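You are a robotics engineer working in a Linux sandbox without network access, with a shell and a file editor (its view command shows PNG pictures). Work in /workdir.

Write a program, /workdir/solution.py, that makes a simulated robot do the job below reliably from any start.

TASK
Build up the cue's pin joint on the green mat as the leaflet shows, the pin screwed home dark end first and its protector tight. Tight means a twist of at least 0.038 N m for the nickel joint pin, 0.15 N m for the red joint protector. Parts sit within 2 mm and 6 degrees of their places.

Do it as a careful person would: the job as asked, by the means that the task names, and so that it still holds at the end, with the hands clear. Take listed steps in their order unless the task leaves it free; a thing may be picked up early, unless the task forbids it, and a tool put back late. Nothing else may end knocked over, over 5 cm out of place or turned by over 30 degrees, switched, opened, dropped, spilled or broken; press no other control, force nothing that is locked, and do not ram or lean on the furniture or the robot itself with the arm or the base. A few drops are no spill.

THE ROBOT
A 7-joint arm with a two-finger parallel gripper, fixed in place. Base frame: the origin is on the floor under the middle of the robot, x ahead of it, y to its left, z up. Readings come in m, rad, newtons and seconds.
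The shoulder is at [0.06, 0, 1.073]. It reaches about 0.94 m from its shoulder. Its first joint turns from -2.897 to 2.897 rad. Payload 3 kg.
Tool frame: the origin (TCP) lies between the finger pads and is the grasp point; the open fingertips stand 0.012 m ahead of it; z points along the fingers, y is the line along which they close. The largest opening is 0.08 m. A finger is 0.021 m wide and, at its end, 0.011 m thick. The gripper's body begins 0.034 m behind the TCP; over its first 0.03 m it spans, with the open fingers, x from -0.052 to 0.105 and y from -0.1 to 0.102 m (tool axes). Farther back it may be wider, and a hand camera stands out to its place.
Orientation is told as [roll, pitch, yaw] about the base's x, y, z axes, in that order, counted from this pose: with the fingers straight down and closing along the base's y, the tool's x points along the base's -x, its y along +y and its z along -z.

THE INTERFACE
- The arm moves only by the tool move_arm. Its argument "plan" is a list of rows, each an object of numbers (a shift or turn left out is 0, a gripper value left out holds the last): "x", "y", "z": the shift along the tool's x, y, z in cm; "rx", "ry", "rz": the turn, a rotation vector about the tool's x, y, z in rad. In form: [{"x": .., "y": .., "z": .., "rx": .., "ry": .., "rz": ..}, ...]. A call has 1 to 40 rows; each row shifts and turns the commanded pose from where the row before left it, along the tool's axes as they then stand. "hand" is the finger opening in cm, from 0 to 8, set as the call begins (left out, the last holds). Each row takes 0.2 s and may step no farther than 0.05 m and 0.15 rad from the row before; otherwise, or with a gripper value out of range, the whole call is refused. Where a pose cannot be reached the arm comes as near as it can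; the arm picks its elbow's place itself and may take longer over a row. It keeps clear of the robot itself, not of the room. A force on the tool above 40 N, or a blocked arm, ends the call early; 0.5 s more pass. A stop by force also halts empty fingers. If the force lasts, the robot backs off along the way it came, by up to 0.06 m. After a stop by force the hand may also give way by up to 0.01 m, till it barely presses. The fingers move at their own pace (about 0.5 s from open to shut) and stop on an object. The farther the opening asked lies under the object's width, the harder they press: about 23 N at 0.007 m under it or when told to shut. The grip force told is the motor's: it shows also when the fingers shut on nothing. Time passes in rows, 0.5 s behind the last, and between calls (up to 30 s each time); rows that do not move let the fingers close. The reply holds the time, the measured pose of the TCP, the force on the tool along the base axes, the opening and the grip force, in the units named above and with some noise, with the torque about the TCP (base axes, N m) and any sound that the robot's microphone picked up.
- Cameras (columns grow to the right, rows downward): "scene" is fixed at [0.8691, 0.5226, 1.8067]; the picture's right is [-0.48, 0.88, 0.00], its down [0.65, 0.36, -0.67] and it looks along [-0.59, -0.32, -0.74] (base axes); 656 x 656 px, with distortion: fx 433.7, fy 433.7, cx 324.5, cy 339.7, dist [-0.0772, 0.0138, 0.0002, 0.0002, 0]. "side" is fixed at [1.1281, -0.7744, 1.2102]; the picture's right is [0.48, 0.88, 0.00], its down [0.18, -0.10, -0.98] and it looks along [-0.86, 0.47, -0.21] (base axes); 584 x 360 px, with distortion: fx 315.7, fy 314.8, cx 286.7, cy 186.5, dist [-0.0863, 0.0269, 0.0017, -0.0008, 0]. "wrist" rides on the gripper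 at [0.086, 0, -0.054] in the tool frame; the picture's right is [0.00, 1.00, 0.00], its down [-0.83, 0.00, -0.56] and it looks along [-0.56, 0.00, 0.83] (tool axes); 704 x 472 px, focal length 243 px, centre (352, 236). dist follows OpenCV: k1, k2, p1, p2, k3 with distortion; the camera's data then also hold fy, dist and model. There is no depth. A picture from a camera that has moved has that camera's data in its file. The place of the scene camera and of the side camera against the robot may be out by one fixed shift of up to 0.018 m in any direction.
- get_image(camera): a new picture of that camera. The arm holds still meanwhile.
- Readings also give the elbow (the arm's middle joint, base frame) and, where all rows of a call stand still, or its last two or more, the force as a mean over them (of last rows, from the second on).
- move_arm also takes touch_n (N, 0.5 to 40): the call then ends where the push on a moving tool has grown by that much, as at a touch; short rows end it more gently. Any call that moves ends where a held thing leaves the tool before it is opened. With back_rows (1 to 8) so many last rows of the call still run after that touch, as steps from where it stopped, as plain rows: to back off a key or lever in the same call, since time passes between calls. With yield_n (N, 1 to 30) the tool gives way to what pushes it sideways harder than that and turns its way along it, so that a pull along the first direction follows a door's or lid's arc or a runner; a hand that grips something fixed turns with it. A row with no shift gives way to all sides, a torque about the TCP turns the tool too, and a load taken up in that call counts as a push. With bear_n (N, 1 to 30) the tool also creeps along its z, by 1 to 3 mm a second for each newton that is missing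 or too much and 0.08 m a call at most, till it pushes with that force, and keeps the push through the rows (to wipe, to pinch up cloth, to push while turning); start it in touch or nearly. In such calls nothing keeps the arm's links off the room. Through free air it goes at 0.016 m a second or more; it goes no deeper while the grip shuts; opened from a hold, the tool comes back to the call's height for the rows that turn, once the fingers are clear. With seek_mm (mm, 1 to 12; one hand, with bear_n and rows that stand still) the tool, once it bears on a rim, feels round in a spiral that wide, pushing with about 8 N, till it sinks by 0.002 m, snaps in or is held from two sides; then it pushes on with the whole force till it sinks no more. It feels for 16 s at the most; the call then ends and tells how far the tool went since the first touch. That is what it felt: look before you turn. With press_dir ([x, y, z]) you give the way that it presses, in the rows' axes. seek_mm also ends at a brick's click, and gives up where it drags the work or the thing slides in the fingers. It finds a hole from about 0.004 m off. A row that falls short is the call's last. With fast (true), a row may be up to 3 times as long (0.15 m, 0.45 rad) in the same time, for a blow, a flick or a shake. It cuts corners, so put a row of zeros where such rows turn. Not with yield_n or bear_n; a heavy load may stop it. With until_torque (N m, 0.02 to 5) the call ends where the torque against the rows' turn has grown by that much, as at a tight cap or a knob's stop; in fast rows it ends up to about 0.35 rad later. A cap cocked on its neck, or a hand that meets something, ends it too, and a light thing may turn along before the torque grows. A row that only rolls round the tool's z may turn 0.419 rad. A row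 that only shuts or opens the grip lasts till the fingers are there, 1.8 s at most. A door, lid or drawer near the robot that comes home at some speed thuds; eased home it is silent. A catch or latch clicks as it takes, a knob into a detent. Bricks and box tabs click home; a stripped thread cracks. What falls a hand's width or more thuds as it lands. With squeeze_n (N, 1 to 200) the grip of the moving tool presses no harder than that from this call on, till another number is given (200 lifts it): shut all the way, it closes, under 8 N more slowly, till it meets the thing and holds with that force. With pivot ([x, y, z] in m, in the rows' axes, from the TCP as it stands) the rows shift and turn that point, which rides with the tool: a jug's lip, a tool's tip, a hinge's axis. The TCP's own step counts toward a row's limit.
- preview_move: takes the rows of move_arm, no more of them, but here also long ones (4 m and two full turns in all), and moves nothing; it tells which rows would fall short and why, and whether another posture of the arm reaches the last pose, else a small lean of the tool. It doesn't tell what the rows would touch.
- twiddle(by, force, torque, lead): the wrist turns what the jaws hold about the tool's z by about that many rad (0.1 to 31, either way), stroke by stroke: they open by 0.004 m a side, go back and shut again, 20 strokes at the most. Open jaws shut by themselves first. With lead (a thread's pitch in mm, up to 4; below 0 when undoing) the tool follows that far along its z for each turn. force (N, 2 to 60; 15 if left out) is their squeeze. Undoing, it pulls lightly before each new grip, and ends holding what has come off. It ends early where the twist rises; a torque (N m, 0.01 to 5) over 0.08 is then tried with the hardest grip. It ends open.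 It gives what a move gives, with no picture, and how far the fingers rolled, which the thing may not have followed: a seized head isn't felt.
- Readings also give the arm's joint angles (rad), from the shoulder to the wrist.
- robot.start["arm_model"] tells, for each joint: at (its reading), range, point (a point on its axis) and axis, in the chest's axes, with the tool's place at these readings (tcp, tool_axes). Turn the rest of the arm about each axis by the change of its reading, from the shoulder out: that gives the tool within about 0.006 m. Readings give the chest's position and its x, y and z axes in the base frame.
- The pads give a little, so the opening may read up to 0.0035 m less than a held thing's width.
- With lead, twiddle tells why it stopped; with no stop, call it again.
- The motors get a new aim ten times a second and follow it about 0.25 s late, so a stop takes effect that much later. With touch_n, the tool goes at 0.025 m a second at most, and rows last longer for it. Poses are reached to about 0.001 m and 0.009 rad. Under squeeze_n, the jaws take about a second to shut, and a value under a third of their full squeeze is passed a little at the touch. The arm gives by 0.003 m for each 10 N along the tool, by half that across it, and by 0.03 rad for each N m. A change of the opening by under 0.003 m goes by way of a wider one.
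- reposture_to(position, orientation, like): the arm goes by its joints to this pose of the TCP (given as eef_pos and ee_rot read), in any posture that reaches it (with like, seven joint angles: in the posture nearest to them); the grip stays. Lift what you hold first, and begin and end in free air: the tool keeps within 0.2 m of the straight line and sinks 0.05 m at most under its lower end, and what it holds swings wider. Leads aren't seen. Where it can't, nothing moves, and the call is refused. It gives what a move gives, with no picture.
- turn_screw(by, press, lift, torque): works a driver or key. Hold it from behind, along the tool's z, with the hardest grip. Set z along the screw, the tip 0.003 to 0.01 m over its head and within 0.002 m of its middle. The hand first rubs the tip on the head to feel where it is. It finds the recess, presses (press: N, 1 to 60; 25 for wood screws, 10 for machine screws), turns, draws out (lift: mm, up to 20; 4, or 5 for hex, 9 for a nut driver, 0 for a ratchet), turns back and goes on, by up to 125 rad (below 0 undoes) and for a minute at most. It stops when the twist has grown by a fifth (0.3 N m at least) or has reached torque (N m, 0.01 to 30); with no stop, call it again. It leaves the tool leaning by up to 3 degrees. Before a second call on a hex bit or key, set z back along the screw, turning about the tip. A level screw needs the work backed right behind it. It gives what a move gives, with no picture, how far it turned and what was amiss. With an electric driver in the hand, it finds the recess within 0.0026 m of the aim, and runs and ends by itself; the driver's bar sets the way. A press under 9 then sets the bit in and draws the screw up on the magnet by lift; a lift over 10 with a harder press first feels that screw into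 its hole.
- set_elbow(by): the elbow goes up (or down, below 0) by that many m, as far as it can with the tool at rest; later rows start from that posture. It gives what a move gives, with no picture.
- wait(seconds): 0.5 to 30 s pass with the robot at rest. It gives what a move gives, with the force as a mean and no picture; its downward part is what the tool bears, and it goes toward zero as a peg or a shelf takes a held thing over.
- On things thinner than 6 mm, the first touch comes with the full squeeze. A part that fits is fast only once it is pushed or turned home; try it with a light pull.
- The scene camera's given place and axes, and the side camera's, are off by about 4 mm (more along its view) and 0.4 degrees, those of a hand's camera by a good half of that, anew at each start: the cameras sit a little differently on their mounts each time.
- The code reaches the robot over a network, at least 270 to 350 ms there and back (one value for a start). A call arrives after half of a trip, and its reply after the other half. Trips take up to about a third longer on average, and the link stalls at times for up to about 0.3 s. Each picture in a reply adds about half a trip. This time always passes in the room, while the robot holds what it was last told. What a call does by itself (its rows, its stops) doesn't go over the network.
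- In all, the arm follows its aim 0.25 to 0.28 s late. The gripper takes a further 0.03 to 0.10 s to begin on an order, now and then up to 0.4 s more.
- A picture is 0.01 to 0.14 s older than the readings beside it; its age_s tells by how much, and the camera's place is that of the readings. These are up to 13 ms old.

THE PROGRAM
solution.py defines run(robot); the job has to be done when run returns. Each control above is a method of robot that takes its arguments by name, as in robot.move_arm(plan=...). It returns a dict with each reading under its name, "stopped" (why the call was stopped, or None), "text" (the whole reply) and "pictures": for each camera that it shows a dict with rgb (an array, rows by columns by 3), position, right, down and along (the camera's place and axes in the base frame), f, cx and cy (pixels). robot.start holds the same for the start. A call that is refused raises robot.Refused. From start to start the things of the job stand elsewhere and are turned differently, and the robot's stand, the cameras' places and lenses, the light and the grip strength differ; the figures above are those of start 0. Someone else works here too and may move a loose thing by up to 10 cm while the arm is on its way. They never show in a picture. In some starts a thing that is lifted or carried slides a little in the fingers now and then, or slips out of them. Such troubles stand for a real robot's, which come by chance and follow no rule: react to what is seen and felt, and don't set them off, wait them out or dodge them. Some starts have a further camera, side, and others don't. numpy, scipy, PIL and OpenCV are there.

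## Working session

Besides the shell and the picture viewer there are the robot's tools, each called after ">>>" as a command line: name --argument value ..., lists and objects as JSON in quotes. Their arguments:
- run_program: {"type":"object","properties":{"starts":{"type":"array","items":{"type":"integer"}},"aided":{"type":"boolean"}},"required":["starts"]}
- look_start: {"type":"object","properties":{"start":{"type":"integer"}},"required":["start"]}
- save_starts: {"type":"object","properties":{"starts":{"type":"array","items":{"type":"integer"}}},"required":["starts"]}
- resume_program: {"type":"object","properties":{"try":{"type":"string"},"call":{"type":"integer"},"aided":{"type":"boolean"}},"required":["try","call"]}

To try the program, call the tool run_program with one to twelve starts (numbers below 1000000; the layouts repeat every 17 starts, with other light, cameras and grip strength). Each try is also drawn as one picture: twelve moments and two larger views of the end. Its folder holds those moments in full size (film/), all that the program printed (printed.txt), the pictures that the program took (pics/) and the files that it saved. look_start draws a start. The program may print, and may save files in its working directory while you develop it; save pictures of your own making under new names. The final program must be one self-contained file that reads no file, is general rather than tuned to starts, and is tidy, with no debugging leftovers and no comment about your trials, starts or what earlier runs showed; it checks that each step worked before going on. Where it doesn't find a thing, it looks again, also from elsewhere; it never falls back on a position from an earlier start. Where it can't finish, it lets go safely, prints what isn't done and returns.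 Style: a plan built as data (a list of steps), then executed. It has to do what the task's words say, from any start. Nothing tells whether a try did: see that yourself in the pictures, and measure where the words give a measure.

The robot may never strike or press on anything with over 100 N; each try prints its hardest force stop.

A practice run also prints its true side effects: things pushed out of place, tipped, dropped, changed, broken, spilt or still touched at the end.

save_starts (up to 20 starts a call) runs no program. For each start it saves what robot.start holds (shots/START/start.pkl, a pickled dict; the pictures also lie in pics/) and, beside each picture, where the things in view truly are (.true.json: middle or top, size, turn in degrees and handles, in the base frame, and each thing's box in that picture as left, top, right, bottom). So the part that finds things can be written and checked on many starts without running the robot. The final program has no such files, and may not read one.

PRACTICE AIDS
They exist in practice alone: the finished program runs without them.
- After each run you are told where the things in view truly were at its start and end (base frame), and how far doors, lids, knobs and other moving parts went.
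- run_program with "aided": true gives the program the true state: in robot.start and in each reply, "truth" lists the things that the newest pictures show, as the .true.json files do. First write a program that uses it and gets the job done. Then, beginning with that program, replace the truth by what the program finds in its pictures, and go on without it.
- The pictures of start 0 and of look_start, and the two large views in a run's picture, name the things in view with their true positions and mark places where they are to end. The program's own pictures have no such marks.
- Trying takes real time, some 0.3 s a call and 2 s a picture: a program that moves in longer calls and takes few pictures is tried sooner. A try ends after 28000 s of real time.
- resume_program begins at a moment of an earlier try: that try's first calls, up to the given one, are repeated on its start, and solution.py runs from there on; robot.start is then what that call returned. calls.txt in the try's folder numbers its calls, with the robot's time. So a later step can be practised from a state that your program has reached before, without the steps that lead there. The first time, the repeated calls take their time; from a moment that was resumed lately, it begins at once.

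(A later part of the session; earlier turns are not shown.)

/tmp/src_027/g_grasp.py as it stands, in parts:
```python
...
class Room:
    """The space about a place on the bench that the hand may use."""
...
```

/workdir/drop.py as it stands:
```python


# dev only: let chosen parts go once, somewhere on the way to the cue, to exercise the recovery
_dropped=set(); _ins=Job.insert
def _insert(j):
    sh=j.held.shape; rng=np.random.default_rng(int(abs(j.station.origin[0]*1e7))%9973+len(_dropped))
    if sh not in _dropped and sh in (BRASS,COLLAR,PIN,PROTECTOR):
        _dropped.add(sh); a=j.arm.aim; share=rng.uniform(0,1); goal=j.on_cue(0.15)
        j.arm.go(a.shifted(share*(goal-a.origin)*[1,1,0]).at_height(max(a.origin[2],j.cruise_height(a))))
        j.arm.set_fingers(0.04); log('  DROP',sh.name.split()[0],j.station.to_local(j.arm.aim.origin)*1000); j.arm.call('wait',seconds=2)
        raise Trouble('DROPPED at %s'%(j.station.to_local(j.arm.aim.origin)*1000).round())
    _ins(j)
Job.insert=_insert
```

```bash
cd /workdir && cp -r src /tmp/src_028
python summ.py 028 | sed 's/!!let go[^!]*//g; s/ !!8.02[^!]*//g' | grep -v "^  black\|^  purpl" | cut -c1-330
```

```text
028_start53:
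  brass sc0.88 e1.3 dn-0.0 <<#149 eard: thud>> !!DROPPED at [-10. -24. 131.]
  brass AF0.14 @WHERE bra[-10 -25 31]/0 sc0.60 e1.4 MK lean-34 dn1.0 SETDOWN dn-0.3 sc0.91 e0.7 dn1.7 h(-0.8 0.5) m(0.5 -0.3) s2:0.4 AT0.48
  cream sc0.85 e0.8 dn0.5 <<#240 eard: thud>> !!DROPPED at [ 109. -199.  131.]
  cream AF0.14 @cre[ 109 -199 9]/0 sc0.85 e1.1 lean20 dn0.2 h(-1.0 -0.1) s2:0.5 AT0.45
  pin sc0.56 e1.9 <<#297 eard: thud>> !!DROPPED at [ 39. -72. 158.]
  pin C0.23/-0.8 @nic[ 40 -71 39]/0 sc0.72 e1.7 <<#329 heard: thud>> !!the nickel joint pin has slipped out
  pin C0.24/-1.4 @WHERE nic[-38 -96 6]/90 sc0.64 tilt90/90 e1.7 dark0.49 dark-0.09 MK lean14 room2.7 dn-0.4 SETDOWN dn1.7 sc0.68 tilt90/90 e1.8 dark-0.38 dark-0.11 lean16 dn0.9 <<#393 heard: thud>> !!a move was stopped (stopped in row 1: the held thing left the tool; th
  pin C0.20/5.6 @nic[ 51 -93 6]/90 sc0.69 tilt90/90 e2.7 dark-0.18 dark0.26 lean16 dn0.4 h(-1.8 0.1) m(-2.5 0.1) m(-2.0 -0.5) s2:-2.5 C0.54/9.8 scr C0.51/-1.2 tig C0.52/-1.2
  prote sc0.77 e0.8 <<#491 eard: thud>> !!DROPPED at [-20. -22. 175.]
  prote C0.24/3.0 @WHERE red[-20 -22 53]/0 sc0.71 e1.7 lean-20 h(0.8 0.6) s2:0.6 C0.73/9.7 scr C0.80/-1.1 tig C0.78/-1.7 DONE real 1567 cpu 107 mb 261
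028_start56:
  brass sc0.85 e0.7 dn0.2 <<#101 eard: thud>> !!DROPPED at [ -78. -163.  129.]
  brass AT0.21
  cream sc0.80 e0.9 dn-0.3 !!DROPPED at [-11.  -8. 129.]
  cream AF0.03 @WHERE cre[-92 -85 9]/0 sc0.78 e1.3 dn1.6 h(0.0 -1.1) s2:-2.1 AT0.37
  pin sc0.50 e2.0 !!DROPPED at [  65. -143.  158.]
  pin C0.23/0.5 @nic[ 77 -190 20]/116 sc0.50 tilt90/116 e274.1 dark-0.01 dark-0.14 !!the hand has no room there
  pin C0.23/0.7 @nic[ 77 -190 20]/116 sc0.50 tilt90/116 e274.8 dark0.15 dark-0.00 !!the hand has no room there
  pin C0.24/1.0 @nic[ 77 -190 20]/116 sc0.47 tilt90/116 e267.1 dark0.28 dark0.00 !!the hand has no room there
  pin C0.22/0.8 @nic[ 77 -190 20]/116 sc0.47 tilt90/116 e266.1 dark0.25 dark0.04 !!the hand has no room there !!put in the pin, dark end first; screw the pin home; tighten the pin; p real 736 cpu 67 mb 261
028_start57:
  brass sc0.69 e1.8 dn-1.3 <<#104 eard: thud>> !!DROPPED at [ 62. -52. 129.]
  brass AF0.11 @bra[ 63 -52 1]/0 sc0.82 e0.7 dn1.5 h(-1.6 0.2) m(-1.2 -0.5) s2:0.3 AT0.40
  cream sc0.86 e0.8 dn-0.2 !!DROPPED at [ -1.  -1. 129.]
  cream AF0.07 @WHERE cre[-56 -50 7]/180 sc0.80 e1.1 dn-1.4 h(-1.4 0.6) m(-0.7 0.3) s2:-1.5 AT0.73
  pin sc0.54 e2.0 <<#232 eard: thud>> !!DROPPED at [  36. -127.  159.]
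  pin C0.24/-3.1 @nic[ 38 -126 47]/0 sc0.68 e0.6 h(0.9 0.4) s2:0.9 C0.52/8.0 scr C0.53/-0.2 tig C0.52/0.8
  prote sc0.74 e1.5 <<#315 eard: thud>> !!DROPPED at [172.  38. 173.]
  prote C0.20/-1.6 sc0.78 e0.9 h(-1.7 0.7) s2:-0.1 C0.79/7.7 scr C0.78/-2.6 tig C0.78/-2.4 DONE real 1101 cpu 60 mb 261
028_start60:
  brass sc0.87 e1.0 dn-0.9 <<#115 eard: thud>> !!DROPPED at [-29. -18. 130.]
  brass AF0.12 @WHERE bra[-29 -19 30]/0 sc0.58 e0.6 room2.0 dn-1.4 h(-2.5 0.6) m(-1.8 0.1) m(-0.8 -0.2) m(-0.9 0.4) s2:0.9 AT0.35
  cream sc0.81 e0.8 dn0.0 <<#193 eard: thud>> !!DROPPED at [ 39. -21. 130.]
  cream AF0.07 @cre[ 39 -21 36]/0 sc0.70 e0.6 dn0.0 h(-1.7 -0.4) s2:-1.2 AT0.84
  pin sc0.52 e1.6 <<#253 eard: thud>> !!DROPPED at [ 25. -44. 158.]
  pin C0.21/3.7 @nic[ 25 -45 38]/0 sc0.65 e0.9 h(0.0 0.4) s2:-0.6 C0.45/8.4 scr C0.46/0.1 tig C0.47/-0.1
  prote sc0.69 e1.2 <<#336 eard: thud>> !!DROPPED at [ -22. -173.  175.]
  prote C0.17/2.2 @red[ -80 -243 11]/90 sc0.73 tilt90/90 e0.7 dark0.22 dark0.08 lean24 dn-0.4 <<#370 topped in row 1: the force on the tool passed its limit a>> !!the fingers did not get the red joint protector
  prote C0.17/2.1 @red[ -81 -244 11]/90 sc0.71 tilt90/90 e0.7 dark0.30 dark0.08 lean-27 dn0.4 h(0.6 -1.2) s2:-0.5 C0.75/8.3 scr C0.74/-2.3 tig C0.74/-2.5 DONE real 1204 cpu 67 mb 261
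028_start62:
  brass sc0.85 e0.4 dn0.6 !!DROPPED at [ -3. -24. 131.]
  brass AF0.08 @bra[ -6 -44 2]/180 sc0.78 e0.7 !!the hand has no room there!!8.02 is not a number from 0 to 8
  brass AF0.07 @bra[ -6 -44 2]/180 sc0.60 e0.6 !!the hand has no room there!!8.02 is not a number from 0 to 8
  brass AF0.10 @bra[ -6 -44 2]/180 sc0.79 e1.0 !!the hand has no room there!!8.02 is not a number from 0 to 8
  brass AF0.10 @bra[ -6 -44 2]/180 sc0.83 e0.3 !!the hand has no room there!!8.02 is not a number from 0 to 8!!put on the brass joint ring; put on the cream collar; put in the pin,  real 484 cpu 63 mb 260
028_start67:
  brass sc0.86 e0.7 dn-1.0 <<#101 eard: thud>> !!DROPPED at [ -46. -129.  130.]
  brass AF0.08 @bra[ -69 -109 2]/0 sc0.85 e1.1 dn1.1 h(-0.8 1.1) m(0.1 0.9) s2:-0.4 AT0.34
  cream sc0.84 e0.7 dn1.9 <<#169 eard: thud>> !!DROPPED at [ 88. -37. 128.]
  cream AF0.08 @cre[ 53 -56 8]/0 sc0.77 e1.0 dn-0.9 h(-0.1 -0.8) s2:-0.1 AT0.70
  pin sc0.53 e2.0 !!DROPPED at [  4. -24. 158.]
  pin C0.24/5.1 @nic[ 5 -26 66]/0 sc0.49 tilt90/0 e303.4 dark-0.16 dark0.12 Traceback (most recent call last): ValueError: zero-size array to reduction operation minimum which has no identity
```

```bash
cd /workdir && wc -l src/*.py && cat src/a_head.py src/b_view.py src/c_shapes.py
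```

```text
  102 src/a_head.py
  171 src/b_view.py
  147 src/c_shapes.py
  135 src/d_scene.py
  189 src/e_parts.py
  199 src/f_arm.py
  149 src/g_grasp.py
  491 src/h_job.py
 1583 total
"""Build the cue's pin joint on the green mat.

The hand camera is calibrated against the mat's outline, the parts are found by
fitting their shapes to the edges in several pictures, and each is then put on
the cue by touch, in the leaflet's order.
"""
from dataclasses import dataclass, replace
from itertools import product

import cv2
import numpy as np
from scipy.spatial.transform import Rotation

MM = 0.001
UP = np.array([0.0, 0.0, 1.0])
FINGERS_DOWN = np.diag([-1.0, 1.0, -1.0])


class Trouble(Exception):
    """A step went wrong in a way that another attempt may mend."""


class GiveUp(Exception):
    """The job cannot be carried on."""


# --------------------------------------------------------------------------
# Geometry
# --------------------------------------------------------------------------

def unit(v):
    v = np.asarray(v, float)
    return v / np.maximum(np.linalg.norm(v, axis=-1, keepdims=True), 1e-12)


def turn(rotvec):
    return Rotation.from_rotvec(rotvec).as_matrix()


def rotation_between(axes, other):
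    """The rotation vector, in the first axes, that turns them into the other."""
    return Rotation.from_matrix(axes.T @ other).as_rotvec()


def heading(angle):
    return np.array([np.cos(angle), np.sin(angle), 0.0])


def wrap(angle):
    return (angle + np.pi) % (2 * np.pi) - np.pi


def tilt_of(axis):
    """Angle between an axis, taken either way round, and the vertical."""
    return float(np.arccos(min(1.0, abs(axis[2]))))


def across(axis):
    """Two unit vectors square to each axis and to one another."""
    helper = np.where(np.abs(axis[..., 2:]) < 0.9, UP, [1.0, 0.0, 0.0])
    first = unit(np.cross(helper, axis))
    return first, np.cross(axis, first)


def hand_axes(yaw, lean=0.0):
    """Tool axes with the camera looking toward yaw and the fingers leaning that way."""
    return turn(yaw * UP) @ FINGERS_DOWN @ turn([0.0, -lean, 0.0])


@dataclass
class Frame:
    """A place and three axes (the columns of axes)."""
    origin: np.ndarray
    axes: np.ndarray

    def to_world(self, points):
        return np.asarray(points, float) @ self.axes.T + self.origin

    def to_local(self, points):
        return (np.asarray(points, float) - self.origin) @ self.axes

    def compose(self, inner):
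        return Frame(self.to_world(inner.origin), self.axes @ inner.axes)

    def inverse(self):
        return Frame(-self.origin @ self.axes, self.axes.T)

    def shifted(self, by):
        return Frame(self.origin + by, self.axes)

    def at_height(self, height):
        return Frame(np.append(self.origin[:2], height), self.axes)

    @property
    def yaw(self):
        return float(np.arctan2(-self.axes[0, 1], self.axes[1, 1]))


def level_frame(origin, yaw):
    return Frame(np.asarray(origin, float), turn(yaw * UP))


# --------------------------------------------------------------------------
# Pictures
# --------------------------------------------------------------------------

def sample(image, pixels, method=cv2.INTER_LINEAR):
    """Values of an image at an array of (column, row) positions."""
    flat = np.asarray(pixels, np.float32).reshape(-1, 2)
    count = len(flat)
    flat = np.pad(flat, ((0, 512 - count % 512), (0, 0))).reshape(-1, 512, 2)
    values = cv2.remap(image, flat, None, method, borderMode=cv2.BORDER_REPLICATE)
    values = values.reshape(-1, *image.shape[2:])[:count]
    return values.reshape(np.shape(pixels)[:-1] + image.shape[2:])


def tones(rgb):
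    """Logarithmic brightness and two colour differences, which shade leaves alone."""
    r, g, b = np.moveaxis(np.log(rgb + 14.0), -1, 0)
    return np.stack([(r + g + b) / 3, r - g, g - b], -1).astype(np.float32)


def grain(tone):
    """Products (xx, yy, xy) of the tone's gradient, evened out in strength."""
    products = np.zeros(tone.shape, np.float32)
    for channel in np.moveaxis(tone, -1, 0):
        dx, dy = (cv2.Scharr(channel, -1, *order, scale=0.1) for order in ((1, 0), (0, 1)))
        for index, (first, second) in enumerate(((dx, dx), (dy, dy), (dx, dy))):
            products[..., index] += first * second
    size = np.sqrt(products[..., :1] + products[..., 1:2]) + 1e-6
    products /= size * (size + 0.25)
    return products


def camera_of(picture):
    axes = np.column_stack([picture["right"], picture["down"], picture["along"]])
    return Frame(np.array(picture["position"], float), Rotation.from_matrix(axes).as_matrix())


class View:
    """A picture together with its camera."""

    def __init__(self, picture, camera=None):
        self.tone = tones(cv2.GaussianBlur(np.asarray(picture["rgb"], np.float32)[..., :3], (0, 0), 0.55))
        self.camera = camera or camera_of(picture)
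        self.focal = np.array([picture["f"], picture.get("fy") or picture["f"]])
        self.centre = np.array([picture["cx"], picture["cy"]]) - 0.5
        self.distortion = picture.get("dist")
        self.clear = np.zeros(self.tone.shape[:2], np.uint8)
        self.clear[3:-3, 3:-3] = 1
        self.grains, self.likeness = {}, {}
        self.green = np.clip((-self.tone[..., 1] - 0.15) / 0.15, 0, 1) * (self.tone[..., 2] > 0.08)

    def balance(self, mat_tone):
        """Take the mat's tone as the origin of all tones."""
        self.tone = self.tone - np.float32(mat_tone)
        self.likeness = {}

    def like(self, shape):
        """Image of how well each pixel's tone suits a shape, 0 to 1."""
        if shape not in self.likeness:
            off = (self.tone - np.float32(shape.tone)) / np.float32(shape.spread)
            self.likeness = dict(list(self.likeness.items())[-2:])
            self.likeness[shape] = np.exp(-0.5 * np.einsum("ijk,ijk->ij", off, off))
        return self.likeness[shape]

    def grain_at(self, pixels, blur):
        """The blurred grain at pixels. It is kept in bytes, and at twice the picture's size while sharp."""
        if not self.grains:
            products = grain(cv2.resize(self.tone, None, fx=2, fy=2, interpolation=cv2.INTER_CUBIC))
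            products[..., 2] += 0.5
            self.grains[0] = cv2.convertScaleAbs(products, alpha=250)
        if blur not in self.grains:
            blurred = cv2.GaussianBlur(self.grains[0], (0, 0), 2 * blur)
            self.grains[blur] = cv2.resize(blurred, None, fx=0.5, fy=0.5, interpolation=cv2.INTER_AREA)
        return sample(self.grains[blur], pixels if blur else 2 * pixels + 0.5) / 250 - [0, 0, 0.5]

    def pixels(self, local):
        """Picture positions of points given in the camera's axes."""
        flat = local[..., :2] / np.maximum(local[..., 2:], 1e-3)
        if self.distortion is not None:
            k1, k2, _, _, k3 = self.distortion
            r2 = np.minimum(np.sum(flat * flat, -1, keepdims=True), 2.0)
            flat = flat * (1 + r2 * (k1 + r2 * (k2 + r2 * k3)))
        return np.clip(flat * self.focal + self.centre, -9999, 9999)

    def project(self, points):
        return self.pixels(self.camera.to_local(points))

    def hide(self, corners):
        """Mark what lies behind a convex body as not seen."""
        hull = cv2.convexHull(np.round(self.project(corners)).astype(np.int32))
        cv2.fillConvexPoly(self.clear, hull, 0)
        cv2.polylines(self.clear, [hull], True, 0, 3)

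    def sees(self, pixels):
        return sample(self.clear, pixels, cv2.INTER_NEAREST) > 0

    def read(self, image, points):
        """Values of an image of this view at points in space, and which of them are seen."""
        pixels = self.project(points)
        return sample(image, pixels), self.sees(pixels)

    def edge_support(self, edges, blur):
        """How much of the edges shows in the picture, running the same way, and their length, in pixels."""
        points, steps = edges
        pixels = self.project(points)
        dx, dy = np.moveaxis(10 * (self.project(points + 0.1 * steps) - pixels), -1, 0)
        length, seen = np.hypot(dx, dy) + 1e-9, self.sees(pixels)
        xx, yy, xy = np.moveaxis(self.grain_at(pixels, blur), -1, 0)
        shown = (xx * dy * dy + yy * dx * dx - 2 * xy * dx * dy) / length
        return np.sum(seen * shown, -1), np.sum(seen * length, -1)


def edge_score(views, edges_for, blur):
    """Share, up to 1, of a shape's edges that the views bear out."""
    shown, length = np.sum([view.edge_support(edges_for(view), blur) for view in views], 0)
    return shown / (length + 5.0)


def contrast(views, image_of, region_for):
    """Mean of an image at the inner points of a region less that at the outer ones, where seen."""
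    sums = 0.0
    for view in views:
        readings = [view.read(image_of(view), points) for points in region_for(view)]
        sums = sums + np.array([[(value * seen).mean(-1), seen.mean(-1)] for value, seen in readings])
    (inside, inside_seen), (outside, outside_seen) = sums
    return inside / (inside_seen + 0.3) - outside / (outside_seen + 0.01)


def search(score, start, spread, rounds=8, count=120):
    """Climb a score by drawing guesses ever closer about the best ones."""
    random = np.random.default_rng(0)
    spread = np.asarray(spread, float)
    mean, shape = np.zeros(len(spread)), np.eye(len(spread))
    for _ in range(rounds):
        draws = mean + random.standard_normal((count, len(spread))) @ np.linalg.cholesky(shape).T
        draws[0] = mean
        best = draws[np.argsort(-score(start + draws * spread))[:count // 8]]
        shape = 0.8 * (best - mean).T @ (best - mean) / len(best) + 0.1 * shape
        mean = best.mean(0)
    found = start + mean * spread
    return found, float(score(found[None])[0])


def fit_edges(views, edges_at, start, spread):
    """Parameters at which edges_at(parameters, view) best meets the views, and the score."""
    found, spread = np.asarray(start, float), np.asarray(spread, float)
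    for blur, share in ((1.2, 1.0), (0, 0.3)):
        found, score = search(lambda guesses: edge_score(views, lambda view: edges_at(guesses, view), blur),
                              found, spread * share)
    return found, score


def straight_edges(segments, spacing):
    """Points along line segments, each with the step that it stands for."""
    points, steps = [], []
    for start, end in np.asarray(segments, float):
        count = max(2, int(np.linalg.norm(end - start) / spacing))
        points.append(start + np.outer((np.arange(count) + 0.5) / count, end - start))
        steps.append(np.tile((end - start) / count, (count, 1)))
    return np.concatenate(points), np.concatenate(steps)


def placed(points, poses):
    """Points of a level thing at each of several poses (x, y, z, yaw)."""
    return points @ turn(poses[:, 3:4] * UP).transpose(0, 2, 1) + poses[:, None, :3]


def placed_edges(edges, poses):
    return placed(edges[0], poses), placed(edges[1], poses * [0, 0, 0, 1])


# --------------------------------------------------------------------------
# Round things
# --------------------------------------------------------------------------

@dataclass(frozen=True)
class Shape:
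    """A tube, or a rod where the bore is 0, with its tone against the mat's and the spread of it."""
    name: str
    radius: float
    bore: float
    length: float
    tone: tuple = ()
    spread: tuple = ()

    @property
    def thin(self):
        return self.length < self.radius


BLACK = Shape("black joint ring", 11.2 * MM, 8.4 * MM, 4 * MM, (-0.3, 0.48, -0.24), (0.45, 0.12, 0.08))
PURPLE = Shape("purple stitch ring", 11.3 * MM, 8.3 * MM, 6 * MM, (0.2, 0.69, -0.34), (0.7, 0.10, 0.07))
BRASS = Shape("brass joint ring", 11.3 * MM, 8.3 * MM, 4 * MM, (0.5, 0.57, -0.03), (0.7, 0.06, 0.09))
COLLAR = Shape("cream joint collar", 11.4 * MM, 8.1 * MM, 16 * MM, (0.65, 0.55, -0.22), (0.45, 0.06, 0.06))
PIN = Shape("nickel joint pin", 4.5 * MM, 0.0, 74 * MM, (0.2, 0.55, -0.22), (0.7, 0.08, 0.08))
PROTECTOR = Shape("red joint protector", 10.9 * MM, 0.0, 48 * MM, (-0.4, 1.35, -0.12), (0.9, 0.25, 0.2))
TENON = Shape("tenon", 7.8 * MM, 4.8 * MM, 30 * MM)
SHAFT = Shape("shaft", 11 * MM, 0.0, 24.7 * MM)
PEG = Shape("peg", 10 * MM, 0.0, 2 * 21 * MM)
HOLDER = Shape("pin holder", 10 * MM, 0.0, 2 * 30 * MM)
WOOD = Shape("wood", 0.0, 0.0, 0.0, (0.4, 0.73, 0.0), (0.5, 0.08, 0.09))
SCREWED = PIN, PROTECTOR

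# What the hand camera makes out of a part in the fingers, from its foot up.
CLOSE_UP = {ring: replace(ring, radius=10.9 * MM, bore=8.85 * MM) for ring in (BLACK, PURPLE, BRASS)}
CLOSE_UP[COLLAR] = replace(COLLAR, radius=10.95 * MM, bore=8.6 * MM)
CLOSE_UP[PIN] = Shape("pin's dark end", 3.9 * MM, 0.0, 22 * MM, (-0.7, 0.65, -0.18), (0.45, 0.2, 0.15))
CLOSE_UP[PROTECTOR] = replace(PROTECTOR, radius=10.4 * MM, length=30 * MM)


@dataclass
class Thing:
    """A shape somewhere. Where its ends differ, the axis points to the one that goes on top."""
    shape: Shape
    centre: np.ndarray
    axis: np.ndarray
    score: float = 0.0

    @property
    def foot(self):
        return self.centre - self.axis * self.shape.length / 2

    @property
    def lying(self):
        return tilt_of(self.axis) > 1.0

    def contains(self, point):
        """Whether a point lies well within the outer wall."""
        core = max(0.0, self.shape.length / 2 - 6 * MM)
        nearest = self.centre + self.axis * np.clip((point - self.centre) @ self.axis, -core, core)
        return np.linalg.norm(point - nearest) < 9 * MM

    def reshaped(self, shape):
        """Another shape on the same foot."""
        return replace(self, shape=shape, centre=self.foot + self.axis * shape.length / 2)

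    def out_of(self, frame):
        return replace(self, centre=frame.to_world(self.centre), axis=frame.axes @ self.axis)

    def within(self, frame):
        return self.out_of(frame.inverse())

    def skin(self, spacing=4 * MM):
        """Points on the outer wall."""
        radius, length = self.shape.radius, self.shape.length
        angles = np.linspace(0, 2 * np.pi, int(2 * np.pi * radius / spacing) + 1, endpoint=False)
        first, second = across(self.axis)
        rim = radius * (np.outer(np.cos(angles), first) + np.outer(np.sin(angles), second))
        levels = np.linspace(-length / 2, length / 2, int(length / spacing) + 2)
        return (self.centre + rim + levels[:, None, None] * self.axis).reshape(-1, 3)


def resting_height(shape, axes):
    """Height of a shape's centre over the plane that it touches."""
    upright = np.abs(axes[..., 2])
    return shape.length / 2 * upright + shape.radius * np.sqrt(np.maximum(1 - upright ** 2, 0))


def facing(centres, axes, eye):
    """For each tube: its axis and its radius toward the eye, a third direction, the eye's offsets."""
    ray = eye - centres
    height = np.sum(ray * axes, -1, keepdims=True)
    toward = ray - height * axes + 1e-7
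    axes = axes * np.where(height < 0, -1.0, 1.0)
    distance = np.linalg.norm(toward, axis=-1, keepdims=True)
    toward = toward / distance
    return axes[:, None], toward[:, None], np.cross(axes, toward)[:, None], np.abs(height), distance


def tube_edges(shape, centres, axes, eye):
    """Rims and outlines of tubes as seen from the eye; a hidden point gets no step."""
    up, toward, side, height, distance = facing(centres, axes, eye)
    half, count = shape.length / 2, 20
    angles = (np.arange(count) + 0.5) * 2 * np.pi / count
    cos, sin = np.cos(angles), np.sin(angles)
    outward = cos[:, None] * toward + sin[:, None] * side
    around = (cos[:, None] * side - sin[:, None] * toward) * 2 * np.pi / count
    front = cos > shape.radius / distance
    face = (height > half) & (cos > -2)
    rims = [(shape.radius, half, front | face), (shape.radius, -half, front)]
    if shape.bore:
        slant = distance / np.maximum(height, 1e-4)
        rims += [(shape.bore, half, face), (shape.bore, -half, cos < -slant * half / shape.bore)]
    points = [centres[:, None] + level * up + radius * outward for radius, level, _ in rims]
    steps = [radius * around * seen[..., None] for radius, _, seen in rims]
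    count = int(shape.length / (4 * MM)) + 1
    levels = ((np.arange(count) + 0.5) / count - 0.5)[:, None] * shape.length
    graze = np.minimum(shape.radius / distance, 1.0)[..., None]
    for way in (-1, 1):
        flank = shape.radius * (graze * toward + way * np.sqrt(1 - graze ** 2) * side)
        points.append(centres[:, None] + flank + levels * up)
        steps.append(np.repeat(up * shape.length / count, count, 1))
    return np.concatenate(points, 1), np.concatenate(steps, 1)


def tube_region(shape, centres, axes, eye):
    """Points that must show the tubes' own colour, and points just outside their outline."""
    up, toward, side, _, _ = facing(centres, axes, eye)
    angles = (np.arange(16) + 0.5) * np.pi / 8
    cos, sin = np.cos(angles)[:, None], np.sin(angles)[:, None]
    outward = cos * toward + sin * side
    half = shape.length / 2
    scatter = np.sin(np.arange(16) * 2.4)[:, None]
    wall = (shape.radius + shape.bore) / 2
    body = wall * outward + up * (half - 1 * MM) * (scatter if half > 5 * MM else 1.0)
    halo = (shape.radius + 3 * MM) * outward - np.sign(cos) * (half + 2 * MM) * up
    if half > 5 * MM:
        halo = np.concatenate([halo, (shape.radius + 3 * MM) * np.sign(sin) * side + scatter * half * up], 1)
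    return centres[:, None] + body, centres[:, None] + halo


def varied(thing, changes):
    """Centres and axes of a thing shifted (x, y, z) and tipped (two ways) by each change."""
    first, second = across(thing.axis)
    axes = thing.axis + changes[:, 3:4] * first + changes[:, 4:5] * second
    return thing.centre + changes[:, :3], unit(axes)
```

```bash
cd /workdir && cat src/d_scene.py
```

```text
# --------------------------------------------------------------------------
# The work place. Its frame lies on the bench under the cue, y away from the robot.
# --------------------------------------------------------------------------

@dataclass(frozen=True)
class Block:
    """A box that stands on the bench, about its frame's y offset."""
    half_x: float
    half_y: float
    height: float
    y: float = 0.0

    def edges(self, spacing, grown=0.0):
        """The outline of the top."""
        x, y = self.half_x + grown, self.half_y + grown
        corners = np.array([(-x, -y, 0), (x, -y, 0), (x, y, 0), (-x, y, 0)]) + (0, self.y, self.height)
        return straight_edges(np.stack([corners, np.roll(corners, 1, 0)], 1), spacing)

    def bands(self, spacing, offsets):
        return np.concatenate([self.edges(spacing, offset)[0] for offset in offsets])

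    def top_points(self, spacing):
        x, y = np.meshgrid(*[np.linspace(-half, half, int(2 * half / spacing) + 2) for half in (self.half_x, self.half_y)])
        return np.column_stack([x.ravel(), y.ravel() + self.y, np.full(x.size, self.height)])

    def covers(self, points, margin=0.0):
        return ((np.abs(points[..., 0]) < self.half_x + margin)
                & (np.abs(points[..., 1] - self.y) < self.half_y + margin))


MAT = Block(181.6 * MM, 189.6 * MM, 0.0, -53.4 * MM)
CLAMP = Block(52.3 * MM, 30.2 * MM, 27.3 * MM)
BOARD = Block(162 * MM, 32 * MM, 10 * MM)
PEG_PLACES = np.array([-135, -81, -27, 27, 81, 135]) * MM
HOLDER_PLACE = 81 * MM
SHOULDER_HEIGHT = 52 * MM
CUE_HEIGHT = 82 * MM
BAND_OFFSETS = np.array([3, 9, 20]) * MM


def rough_mat(view, height):
    """Middle and heading (up to a quarter turn) of the green mat in one picture, or None."""
    step = 4 * MM
    line = np.arange(-1.2, 1.2, step)
    rows = [view.read(view.green, np.column_stack(np.broadcast_arrays(line, y, height))) for y in line]
    green, seen = map(np.array, zip(*rows))
    mask = cv2.morphologyEx(((green > 0.5) & seen).astype(np.uint8), cv2.MORPH_OPEN, np.ones((2, 2)))
    _, labels, stats, _ = cv2.connectedComponentsWithStats(mask)
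    mask[stats[labels, cv2.CC_STAT_AREA] * step ** 2 < 0.004] = 0
    mask = cv2.morphologyEx(mask, cv2.MORPH_CLOSE, np.ones((21, 21)))
    patches = cv2.findContours(mask, cv2.RETR_EXTERNAL, cv2.CHAIN_APPROX_SIMPLE)[0]
    for patch in sorted(patches, key=cv2.contourArea, reverse=True):
        middle, sides, degrees = cv2.minAreaRect(patch)
        if min(sides) * step < MAT.half_x:
            continue
        scale = (MAT.half_x + MAT.half_y) / (np.mean(sides) * step)
        point = np.append(np.array(middle) * step - 1.2, height)
        point = view.camera.origin + scale * (point - view.camera.origin)
        square = max(sides) < 1.5 * min(sides) and cv2.contourArea(patch) > 0.5 * np.prod(sides)
        if square and 0.6 < scale < 1.5 and np.hypot(*point[:2]) < 1.0:
            return point, np.radians(degrees)
    return None


def find_station(views, middle, yaw):
    """Pose of the work place from the outlines of the mat and the clamp, or None."""
    green = np.concatenate([MAT.bands(0.05, -BAND_OFFSETS), CLAMP.bands(0.02, BAND_OFFSETS + 4 * MM)])
    other = np.concatenate([MAT.bands(0.05, BAND_OFFSETS), CLAMP.bands(0.02, -BAND_OFFSETS)])

    def score(poses):
        region = placed(green, poses), placed(other, poses)
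        return contrast(views, lambda view: view.green, lambda view: region)

    turns = yaw + np.arange(4) * np.pi / 2
    tries = [search(score, np.append(middle - MAT.y * heading(angle + np.pi / 2), angle), [0.02, 0.02, 0.02, 0.04])
             for angle in turns]
    pose, best = max(tries, key=lambda found: found[1])
    return refine_station(views, level_frame(pose[:3], pose[3]), 3 * MM) if best > 0.5 else None


def refine_station(views, station, spread):
    edges = [np.concatenate(both) for both in zip(MAT.edges(0.015), CLAMP.edges(0.005))]
    pose, _ = fit_edges(views, lambda poses, view: placed_edges(edges, poses),
                        np.append(station.origin, station.yaw), [spread] * 3 + [3 * spread])
    return level_frame(pose[:3], pose[3])


def find_cue(views, station):
    """The point on the bench under the cue's axis, from the outline of its tenon."""
    middle = (CUE_HEIGHT - TENON.length / 2) * UP

    def edges_at(centres, view):
        return tube_edges(TENON, centres, np.tile(UP, (len(centres), 1)), view.camera.origin)

    centre, _ = fit_edges(views, edges_at, station.origin + middle, [1.5 * MM, 1.5 * MM, 0.5 * MM])
    return np.append(centre[:2], (centre[2] - middle[2] + station.origin[2]) / 2)


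def mat_tone(views, station):
    points = station.to_world(MAT.bands(0.01, [-0.03, -0.06, -0.09]))
    samples = []
    for view in views:
        green, seen = view.read(view.green, points)
        samples.append(view.read(view.tone, points)[0][seen & (green > 0.9)])
    return np.median(np.concatenate(samples), 0)


def leaflet_foot(views, station):
    """A line (its x and y values) that the leaflet's foot keeps behind, from how far back the mat shows."""
    x, y = np.meshgrid(np.linspace(-0.17, 0.17, 18), np.arange(0.035, MAT.y + MAT.half_y, 0.005))
    points = station.to_world(np.stack([x, y, 0 * x], -1))
    readings = [view.read(view.green, points) for view in views]
    depths = np.where(sum(seen & (green > 0.7) for green, seen in readings) > 1, y, y[0]).max(0)
    return np.r_[-0.45, x[0], 0.45], np.r_[depths[0] - 0.1, depths, depths[-1] - 0.1]


def find_board(views, station):
    """Pose of the parts board, or None."""
    wood, other = BOARD.bands(0.03, -BAND_OFFSETS[:2]), BOARD.bands(0.03, BAND_OFFSETS[:2] + 3 * MM)

    def score(poses):
        region = placed(wood, poses), placed(other, poses)
        return contrast(views[:3], lambda view: view.like(WOOD), lambda view: region)

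    x, y, yaw = np.meshgrid(np.arange(-0.15, 0.151, 0.03), np.arange(-0.27, 0.1, 0.012), np.arange(-0.6, 0.61, 0.1))
    poses = np.column_stack([station.to_world(np.column_stack([x.flat, y.flat, 0 * x.ravel()])),
                             station.yaw + yaw.ravel()])
    pose, best = search(score, poses[np.argmax(score(poses))], [0.02, 0.02, 1e-6, 0.04])
    if best < 0.25:
        return None
    edges = BOARD.edges(0.008)
    pose, _ = fit_edges(views, lambda poses, view: placed_edges(edges, poses), pose, [3 * MM, 3 * MM, 1e-6, 0.01])
    return level_frame(pose[:3], pose[3])
```

```bash
cd /workdir && cat src/e_parts.py
```

```text
# --------------------------------------------------------------------------
# Finding the parts
# --------------------------------------------------------------------------

FOUND_SCORE, SURE_SCORE = 0.38, 0.44


def colour_score(views, colour, shape, centres, axes):
    """How well tubes of a shape show the colour of a (possibly other) shape."""
    return np.maximum(0, contrast(views, lambda view: view.like(colour),
                                  lambda view: tube_region(shape, centres, axes, view.camera.origin)))


def match_score(views, shape, centres, axes, blur=0):
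    """How well tubes suit the views, in outline and in colour."""
    shown = edge_score(views, lambda view: tube_edges(shape, centres, axes, view.camera.origin), blur)
    return shown + 0.2 * np.sqrt(colour_score(views, shape, shape, centres, axes))


def scored(views, shape, centre, axis):
    """A thing with its match score, lowered where the colour is rather that of another ring."""
    pose = shape, centre[None], axis[None]
    own = colour_score(views, shape, *pose)[0]
    rival = max(colour_score(views, colour, *pose)[0] for colour in (BLACK, PURPLE, BRASS, shape)) if shape.thin else own
    return Thing(shape, centre, axis, match_score(views, *pose)[0] - 0.25 * (rival - own) / (rival + 0.02))


def refit(views, thing, spread, blurs=(1.0, 0)):
    """The thing at its best match nearby; spread is that of x, y, z and the two ways of tipping."""
    change, spread = np.zeros(5), np.maximum(spread, 1e-9)
    for stage, blur in enumerate(blurs):
        def score(changes):
            return (match_score(views, thing.shape, *varied(thing, changes), blur)
                    - 0.003 * np.sum((changes / spread) ** 2, -1))
        change, _ = search(score, change, spread * 0.4 ** stage, rounds=7, count=96)
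    centres, axes = varied(thing, change[None])
    return scored(views, thing.shape, centres[0], axes[0])


def brightness(views, points, percentiles):
    """Percentiles of the brightness of points wherever they are seen."""
    readings = [view.read(view.tone, points) for view in views]
    values = [tone[0] for tones_read, seen in readings for tone in tones_read[seen]]
    return np.percentile(values or [np.nan], percentiles)


def footness(views, thing, way):
    """How much one end looks like the foot: the pin's is dark, the protector's shows a dark bore."""
    end = thing.centre + way * thing.shape.length / 2
    if thing.shape is PIN:
        return -brightness(views, end - np.outer(np.linspace(4, 16, 7) * MM, way), 50)
    grid = np.mgrid[-5:6, -5:6].reshape(2, -1).T
    face = end + MM * grid[np.hypot(*grid.T) < 5.9] @ np.array(across(way))
    dark, light = brightness([view for view in views if unit(view.camera.origin - end) @ way > 0.2], face, (10, 75))
    return np.nan_to_num(light - dark, nan=0.26)


def foot_first(views, thing):
    """The thing with its axis pointing away from the end that is, or must be, below."""
    if thing.lying and thing.shape in SCREWED:
        turned = footness(views, thing, thing.axis) > footness(views, thing, -thing.axis)
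    else:
        turned = thing.axis[2] < 0
    return replace(thing, axis=-thing.axis) if turned else thing


def ring_response(views, points, step):
    """For a level grid of points: how clearly a circle of the rings' size shows about each."""
    x, y = step * np.mgrid[-10:11, -10:11][::-1]
    radius = np.hypot(x, y) + 1e-9
    band = np.exp(-0.5 * ((radius - BRASS.radius + 1 * MM) / (1.5 * MM)) ** 2) / radius ** 2
    kernels = band * (x * x - y * y), band * 2 * x * y
    total = 0.0
    for view in views:
        tone, seen = view.read(view.tone, points)
        xx, yy, xy = np.moveaxis(grain(tone) * seen[..., None], -1, 0)
        total = total + cv2.filter2D(xx - yy, -1, kernels[0]) + cv2.filter2D(2 * xy, -1, kernels[1])
    return total / len(views) / np.sum(band * radius ** 2)


class Bench:
    """What is known of the work place: the station, the parts board, the leaflet and the loose parts."""

    STEP = 1.5 * MM
    GRID = np.stack(np.meshgrid(np.arange(-0.30, 0.30, STEP), np.arange(-0.27, 0.12, STEP), [0.0]), -1)[:, :, 0]

    def __init__(self, station, board, leaflet):
        self.station, self.board, self.leaflet = station, board, leaflet
        self.parts = {}

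    def others(self, shape):
        return [thing for thing in self.parts.values() if thing.shape is not shape]

    def floor(self, points):
        """Height of the surface under points."""
        on_board = BOARD.covers(self.board.to_local(points))
        on_clamp = CLAMP.covers(self.station.to_local(points))
        return self.station.origin[2] + BOARD.height * on_board + CLAMP.height * on_clamp

    def grounded(self, shape, centres, axes):
        """Centres raised or lowered until the tubes touch the surface under their lowest point."""
        upright = np.abs(axes[..., 2:])
        downhill = unit(axes * axes[..., 2:] - UP) * (upright < 0.999)
        heights = self.floor(centres + shape.radius * downhill * upright) + resting_height(shape, axes)
        return centres * [1, 1, 0] + UP * heights[..., None]

    def rating(self, thing):
        """A thing's score, less something for a pose in which it would hardly rest."""
        tilt = tilt_of(thing.axis)
        gap = abs(thing.centre - self.grounded(thing.shape, thing.centre, thing.axis))[2]
        propped = BOARD.covers(self.board.to_local(thing.centre), 15 * MM) or any(
            np.linalg.norm(thing.centre - other.centre) < 26 * MM for other in self.others(thing.shape))
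        if thing.lying:
            doubt = 0.2 if thing.shape.thin else 0.0 if tilt > 1.56 else 0.03
        else:
            doubt = 0.0 if tilt < 0.01 else 0.03 if propped else 0.2
        return thing.score - doubt - 20 * max(0.0, gap - 3 * MM)

    def settle(self, views, thing):
        """Fit a thing freely, and again as standing or lying level if it nearly does."""
        if thing.shape is PIN and not thing.lying:
            return refit(views, thing, [1.5 * MM, 1.5 * MM, 0, 0, 0])
        fits = [refit(views, thing, [2.5 * MM, 2.5 * MM, 2 * MM, 0.15, 0.15])]
        centre, tilt = fits[0].centre, tilt_of(fits[0].axis)
        if not 0.3 < tilt < 1.3:
            axis = unit(fits[0].axis * [1, 1, 0]) if tilt > 1 else UP
            level = Thing(thing.shape, self.grounded(thing.shape, centre, axis), axis)
            level = refit(views, level, [2 * MM, 2 * MM, 1 * MM, 0.08 * (tilt > 1), 0])
            level = replace(level, centre=self.grounded(thing.shape, level.centre, level.axis))
            fits = [level] + fits * (0.1 < tilt < 1.5)
        return max(fits, key=self.rating)

    def peaks(self, response, count):
        """The places on the bench where a response on the grid is highest."""
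        places = []
        for _ in range(count):
            place = self.GRID[np.unravel_index(np.argmax(response), response.shape)]
            places.append(self.station.to_world(place))
            response = np.where(np.linalg.norm(self.GRID - place, axis=-1) < 0.018, -np.inf, response)
        return places

    def coloured_places(self, views, shape, count):
        """Places about the mat where the shape's colour gathers in all the views."""
        distance = self.STEP * np.hypot(*np.mgrid[-13:14, -13:14])
        inside = (distance < shape.radius + 1 * MM) & (distance > shape.bore - 3 * MM)
        outside = distance > shape.radius + 5 * MM
        responses = []
        for height in np.array([4, 9, 14, 20]) * MM:
            points = self.station.to_world(self.GRID + height * UP)
            values, seen = np.array([view.read(view.like(shape), points) for view in views]).swapaxes(0, 1)
            agreed = (np.sum(np.sqrt(values) * seen, 0) / (seen.sum(0) + 0.5)) ** 2
            within, around = (cv2.filter2D(agreed, -1, mask / mask.sum()) for mask in (inside, outside))
            responses.append((within - around) / (around + 0.03))
        return self.peaks(np.max(responses, 0), count)

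    def round_places(self, views, count):
        """Places about the mat where something round and flat lies, whatever its colour."""
        points = self.station.to_world(self.GRID)
        points[..., 2] = self.floor(points) + 3 * MM
        return self.peaks(ring_response(views, points, self.STEP), count)

    def likely_pose(self, views, shape, place, tilts):
        """The best pose of a shape near a place, at one of the given tilts."""
        count, step = (1, 1.5) if max(tilts) == 0 else (8, 3) if max(tilts) < 1 else (15, 3)
        shifts = np.mgrid[-6:6.1:step, -6:6.1:step, 0:1].reshape(3, -1).T * MM
        axes = [np.cos(tilt) * UP + np.sin(tilt) * heading(self.board.yaw + 2 * np.pi * k / count)
                for tilt in tilts for k in range(count)]
        centres, axes = np.tile(place + shifts, (len(axes), 1)), np.repeat(axes, len(shifts), 0)
        centres = self.grounded(shape, centres, axes)
        best = np.argmax(match_score(views, shape, centres, axes, blur=0.6))
        return scored(views, shape, centres[best], axes[best])

    def candidates(self, views, shape, round_places):
        """Matches for a shape that are none of the other known parts, the best first."""
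        def ranked(things):
            sure = [other for other in self.others(shape) if other.score > SURE_SCORE]
            free = [thing for thing in things if not any(other.contains(thing.centre) for other in sure)]
            return sorted(free, key=self.rating, reverse=True)

        if shape is PIN:
            holder = self.board.to_world([HOLDER_PLACE, 0, BOARD.height + PIN.length / 2])
            standing = self.settle(views, Thing(PIN, holder, UP))
            if standing.score > FOUND_SCORE:
                return [standing]
        ways = [[0.0], [0.5, 0.8]] + [[np.pi / 2]] * (not shape.thin)
        poses = [self.likely_pose(views, shape, place, tilts)
                 for place in self.coloured_places(views, shape, 6) for tilts in ways]
        poses += [self.likely_pose(views, shape, place, [0.0]) for place in round_places if shape.thin]
        return ranked(self.settle(views, pose) for pose in ranked(poses)[:4])
```

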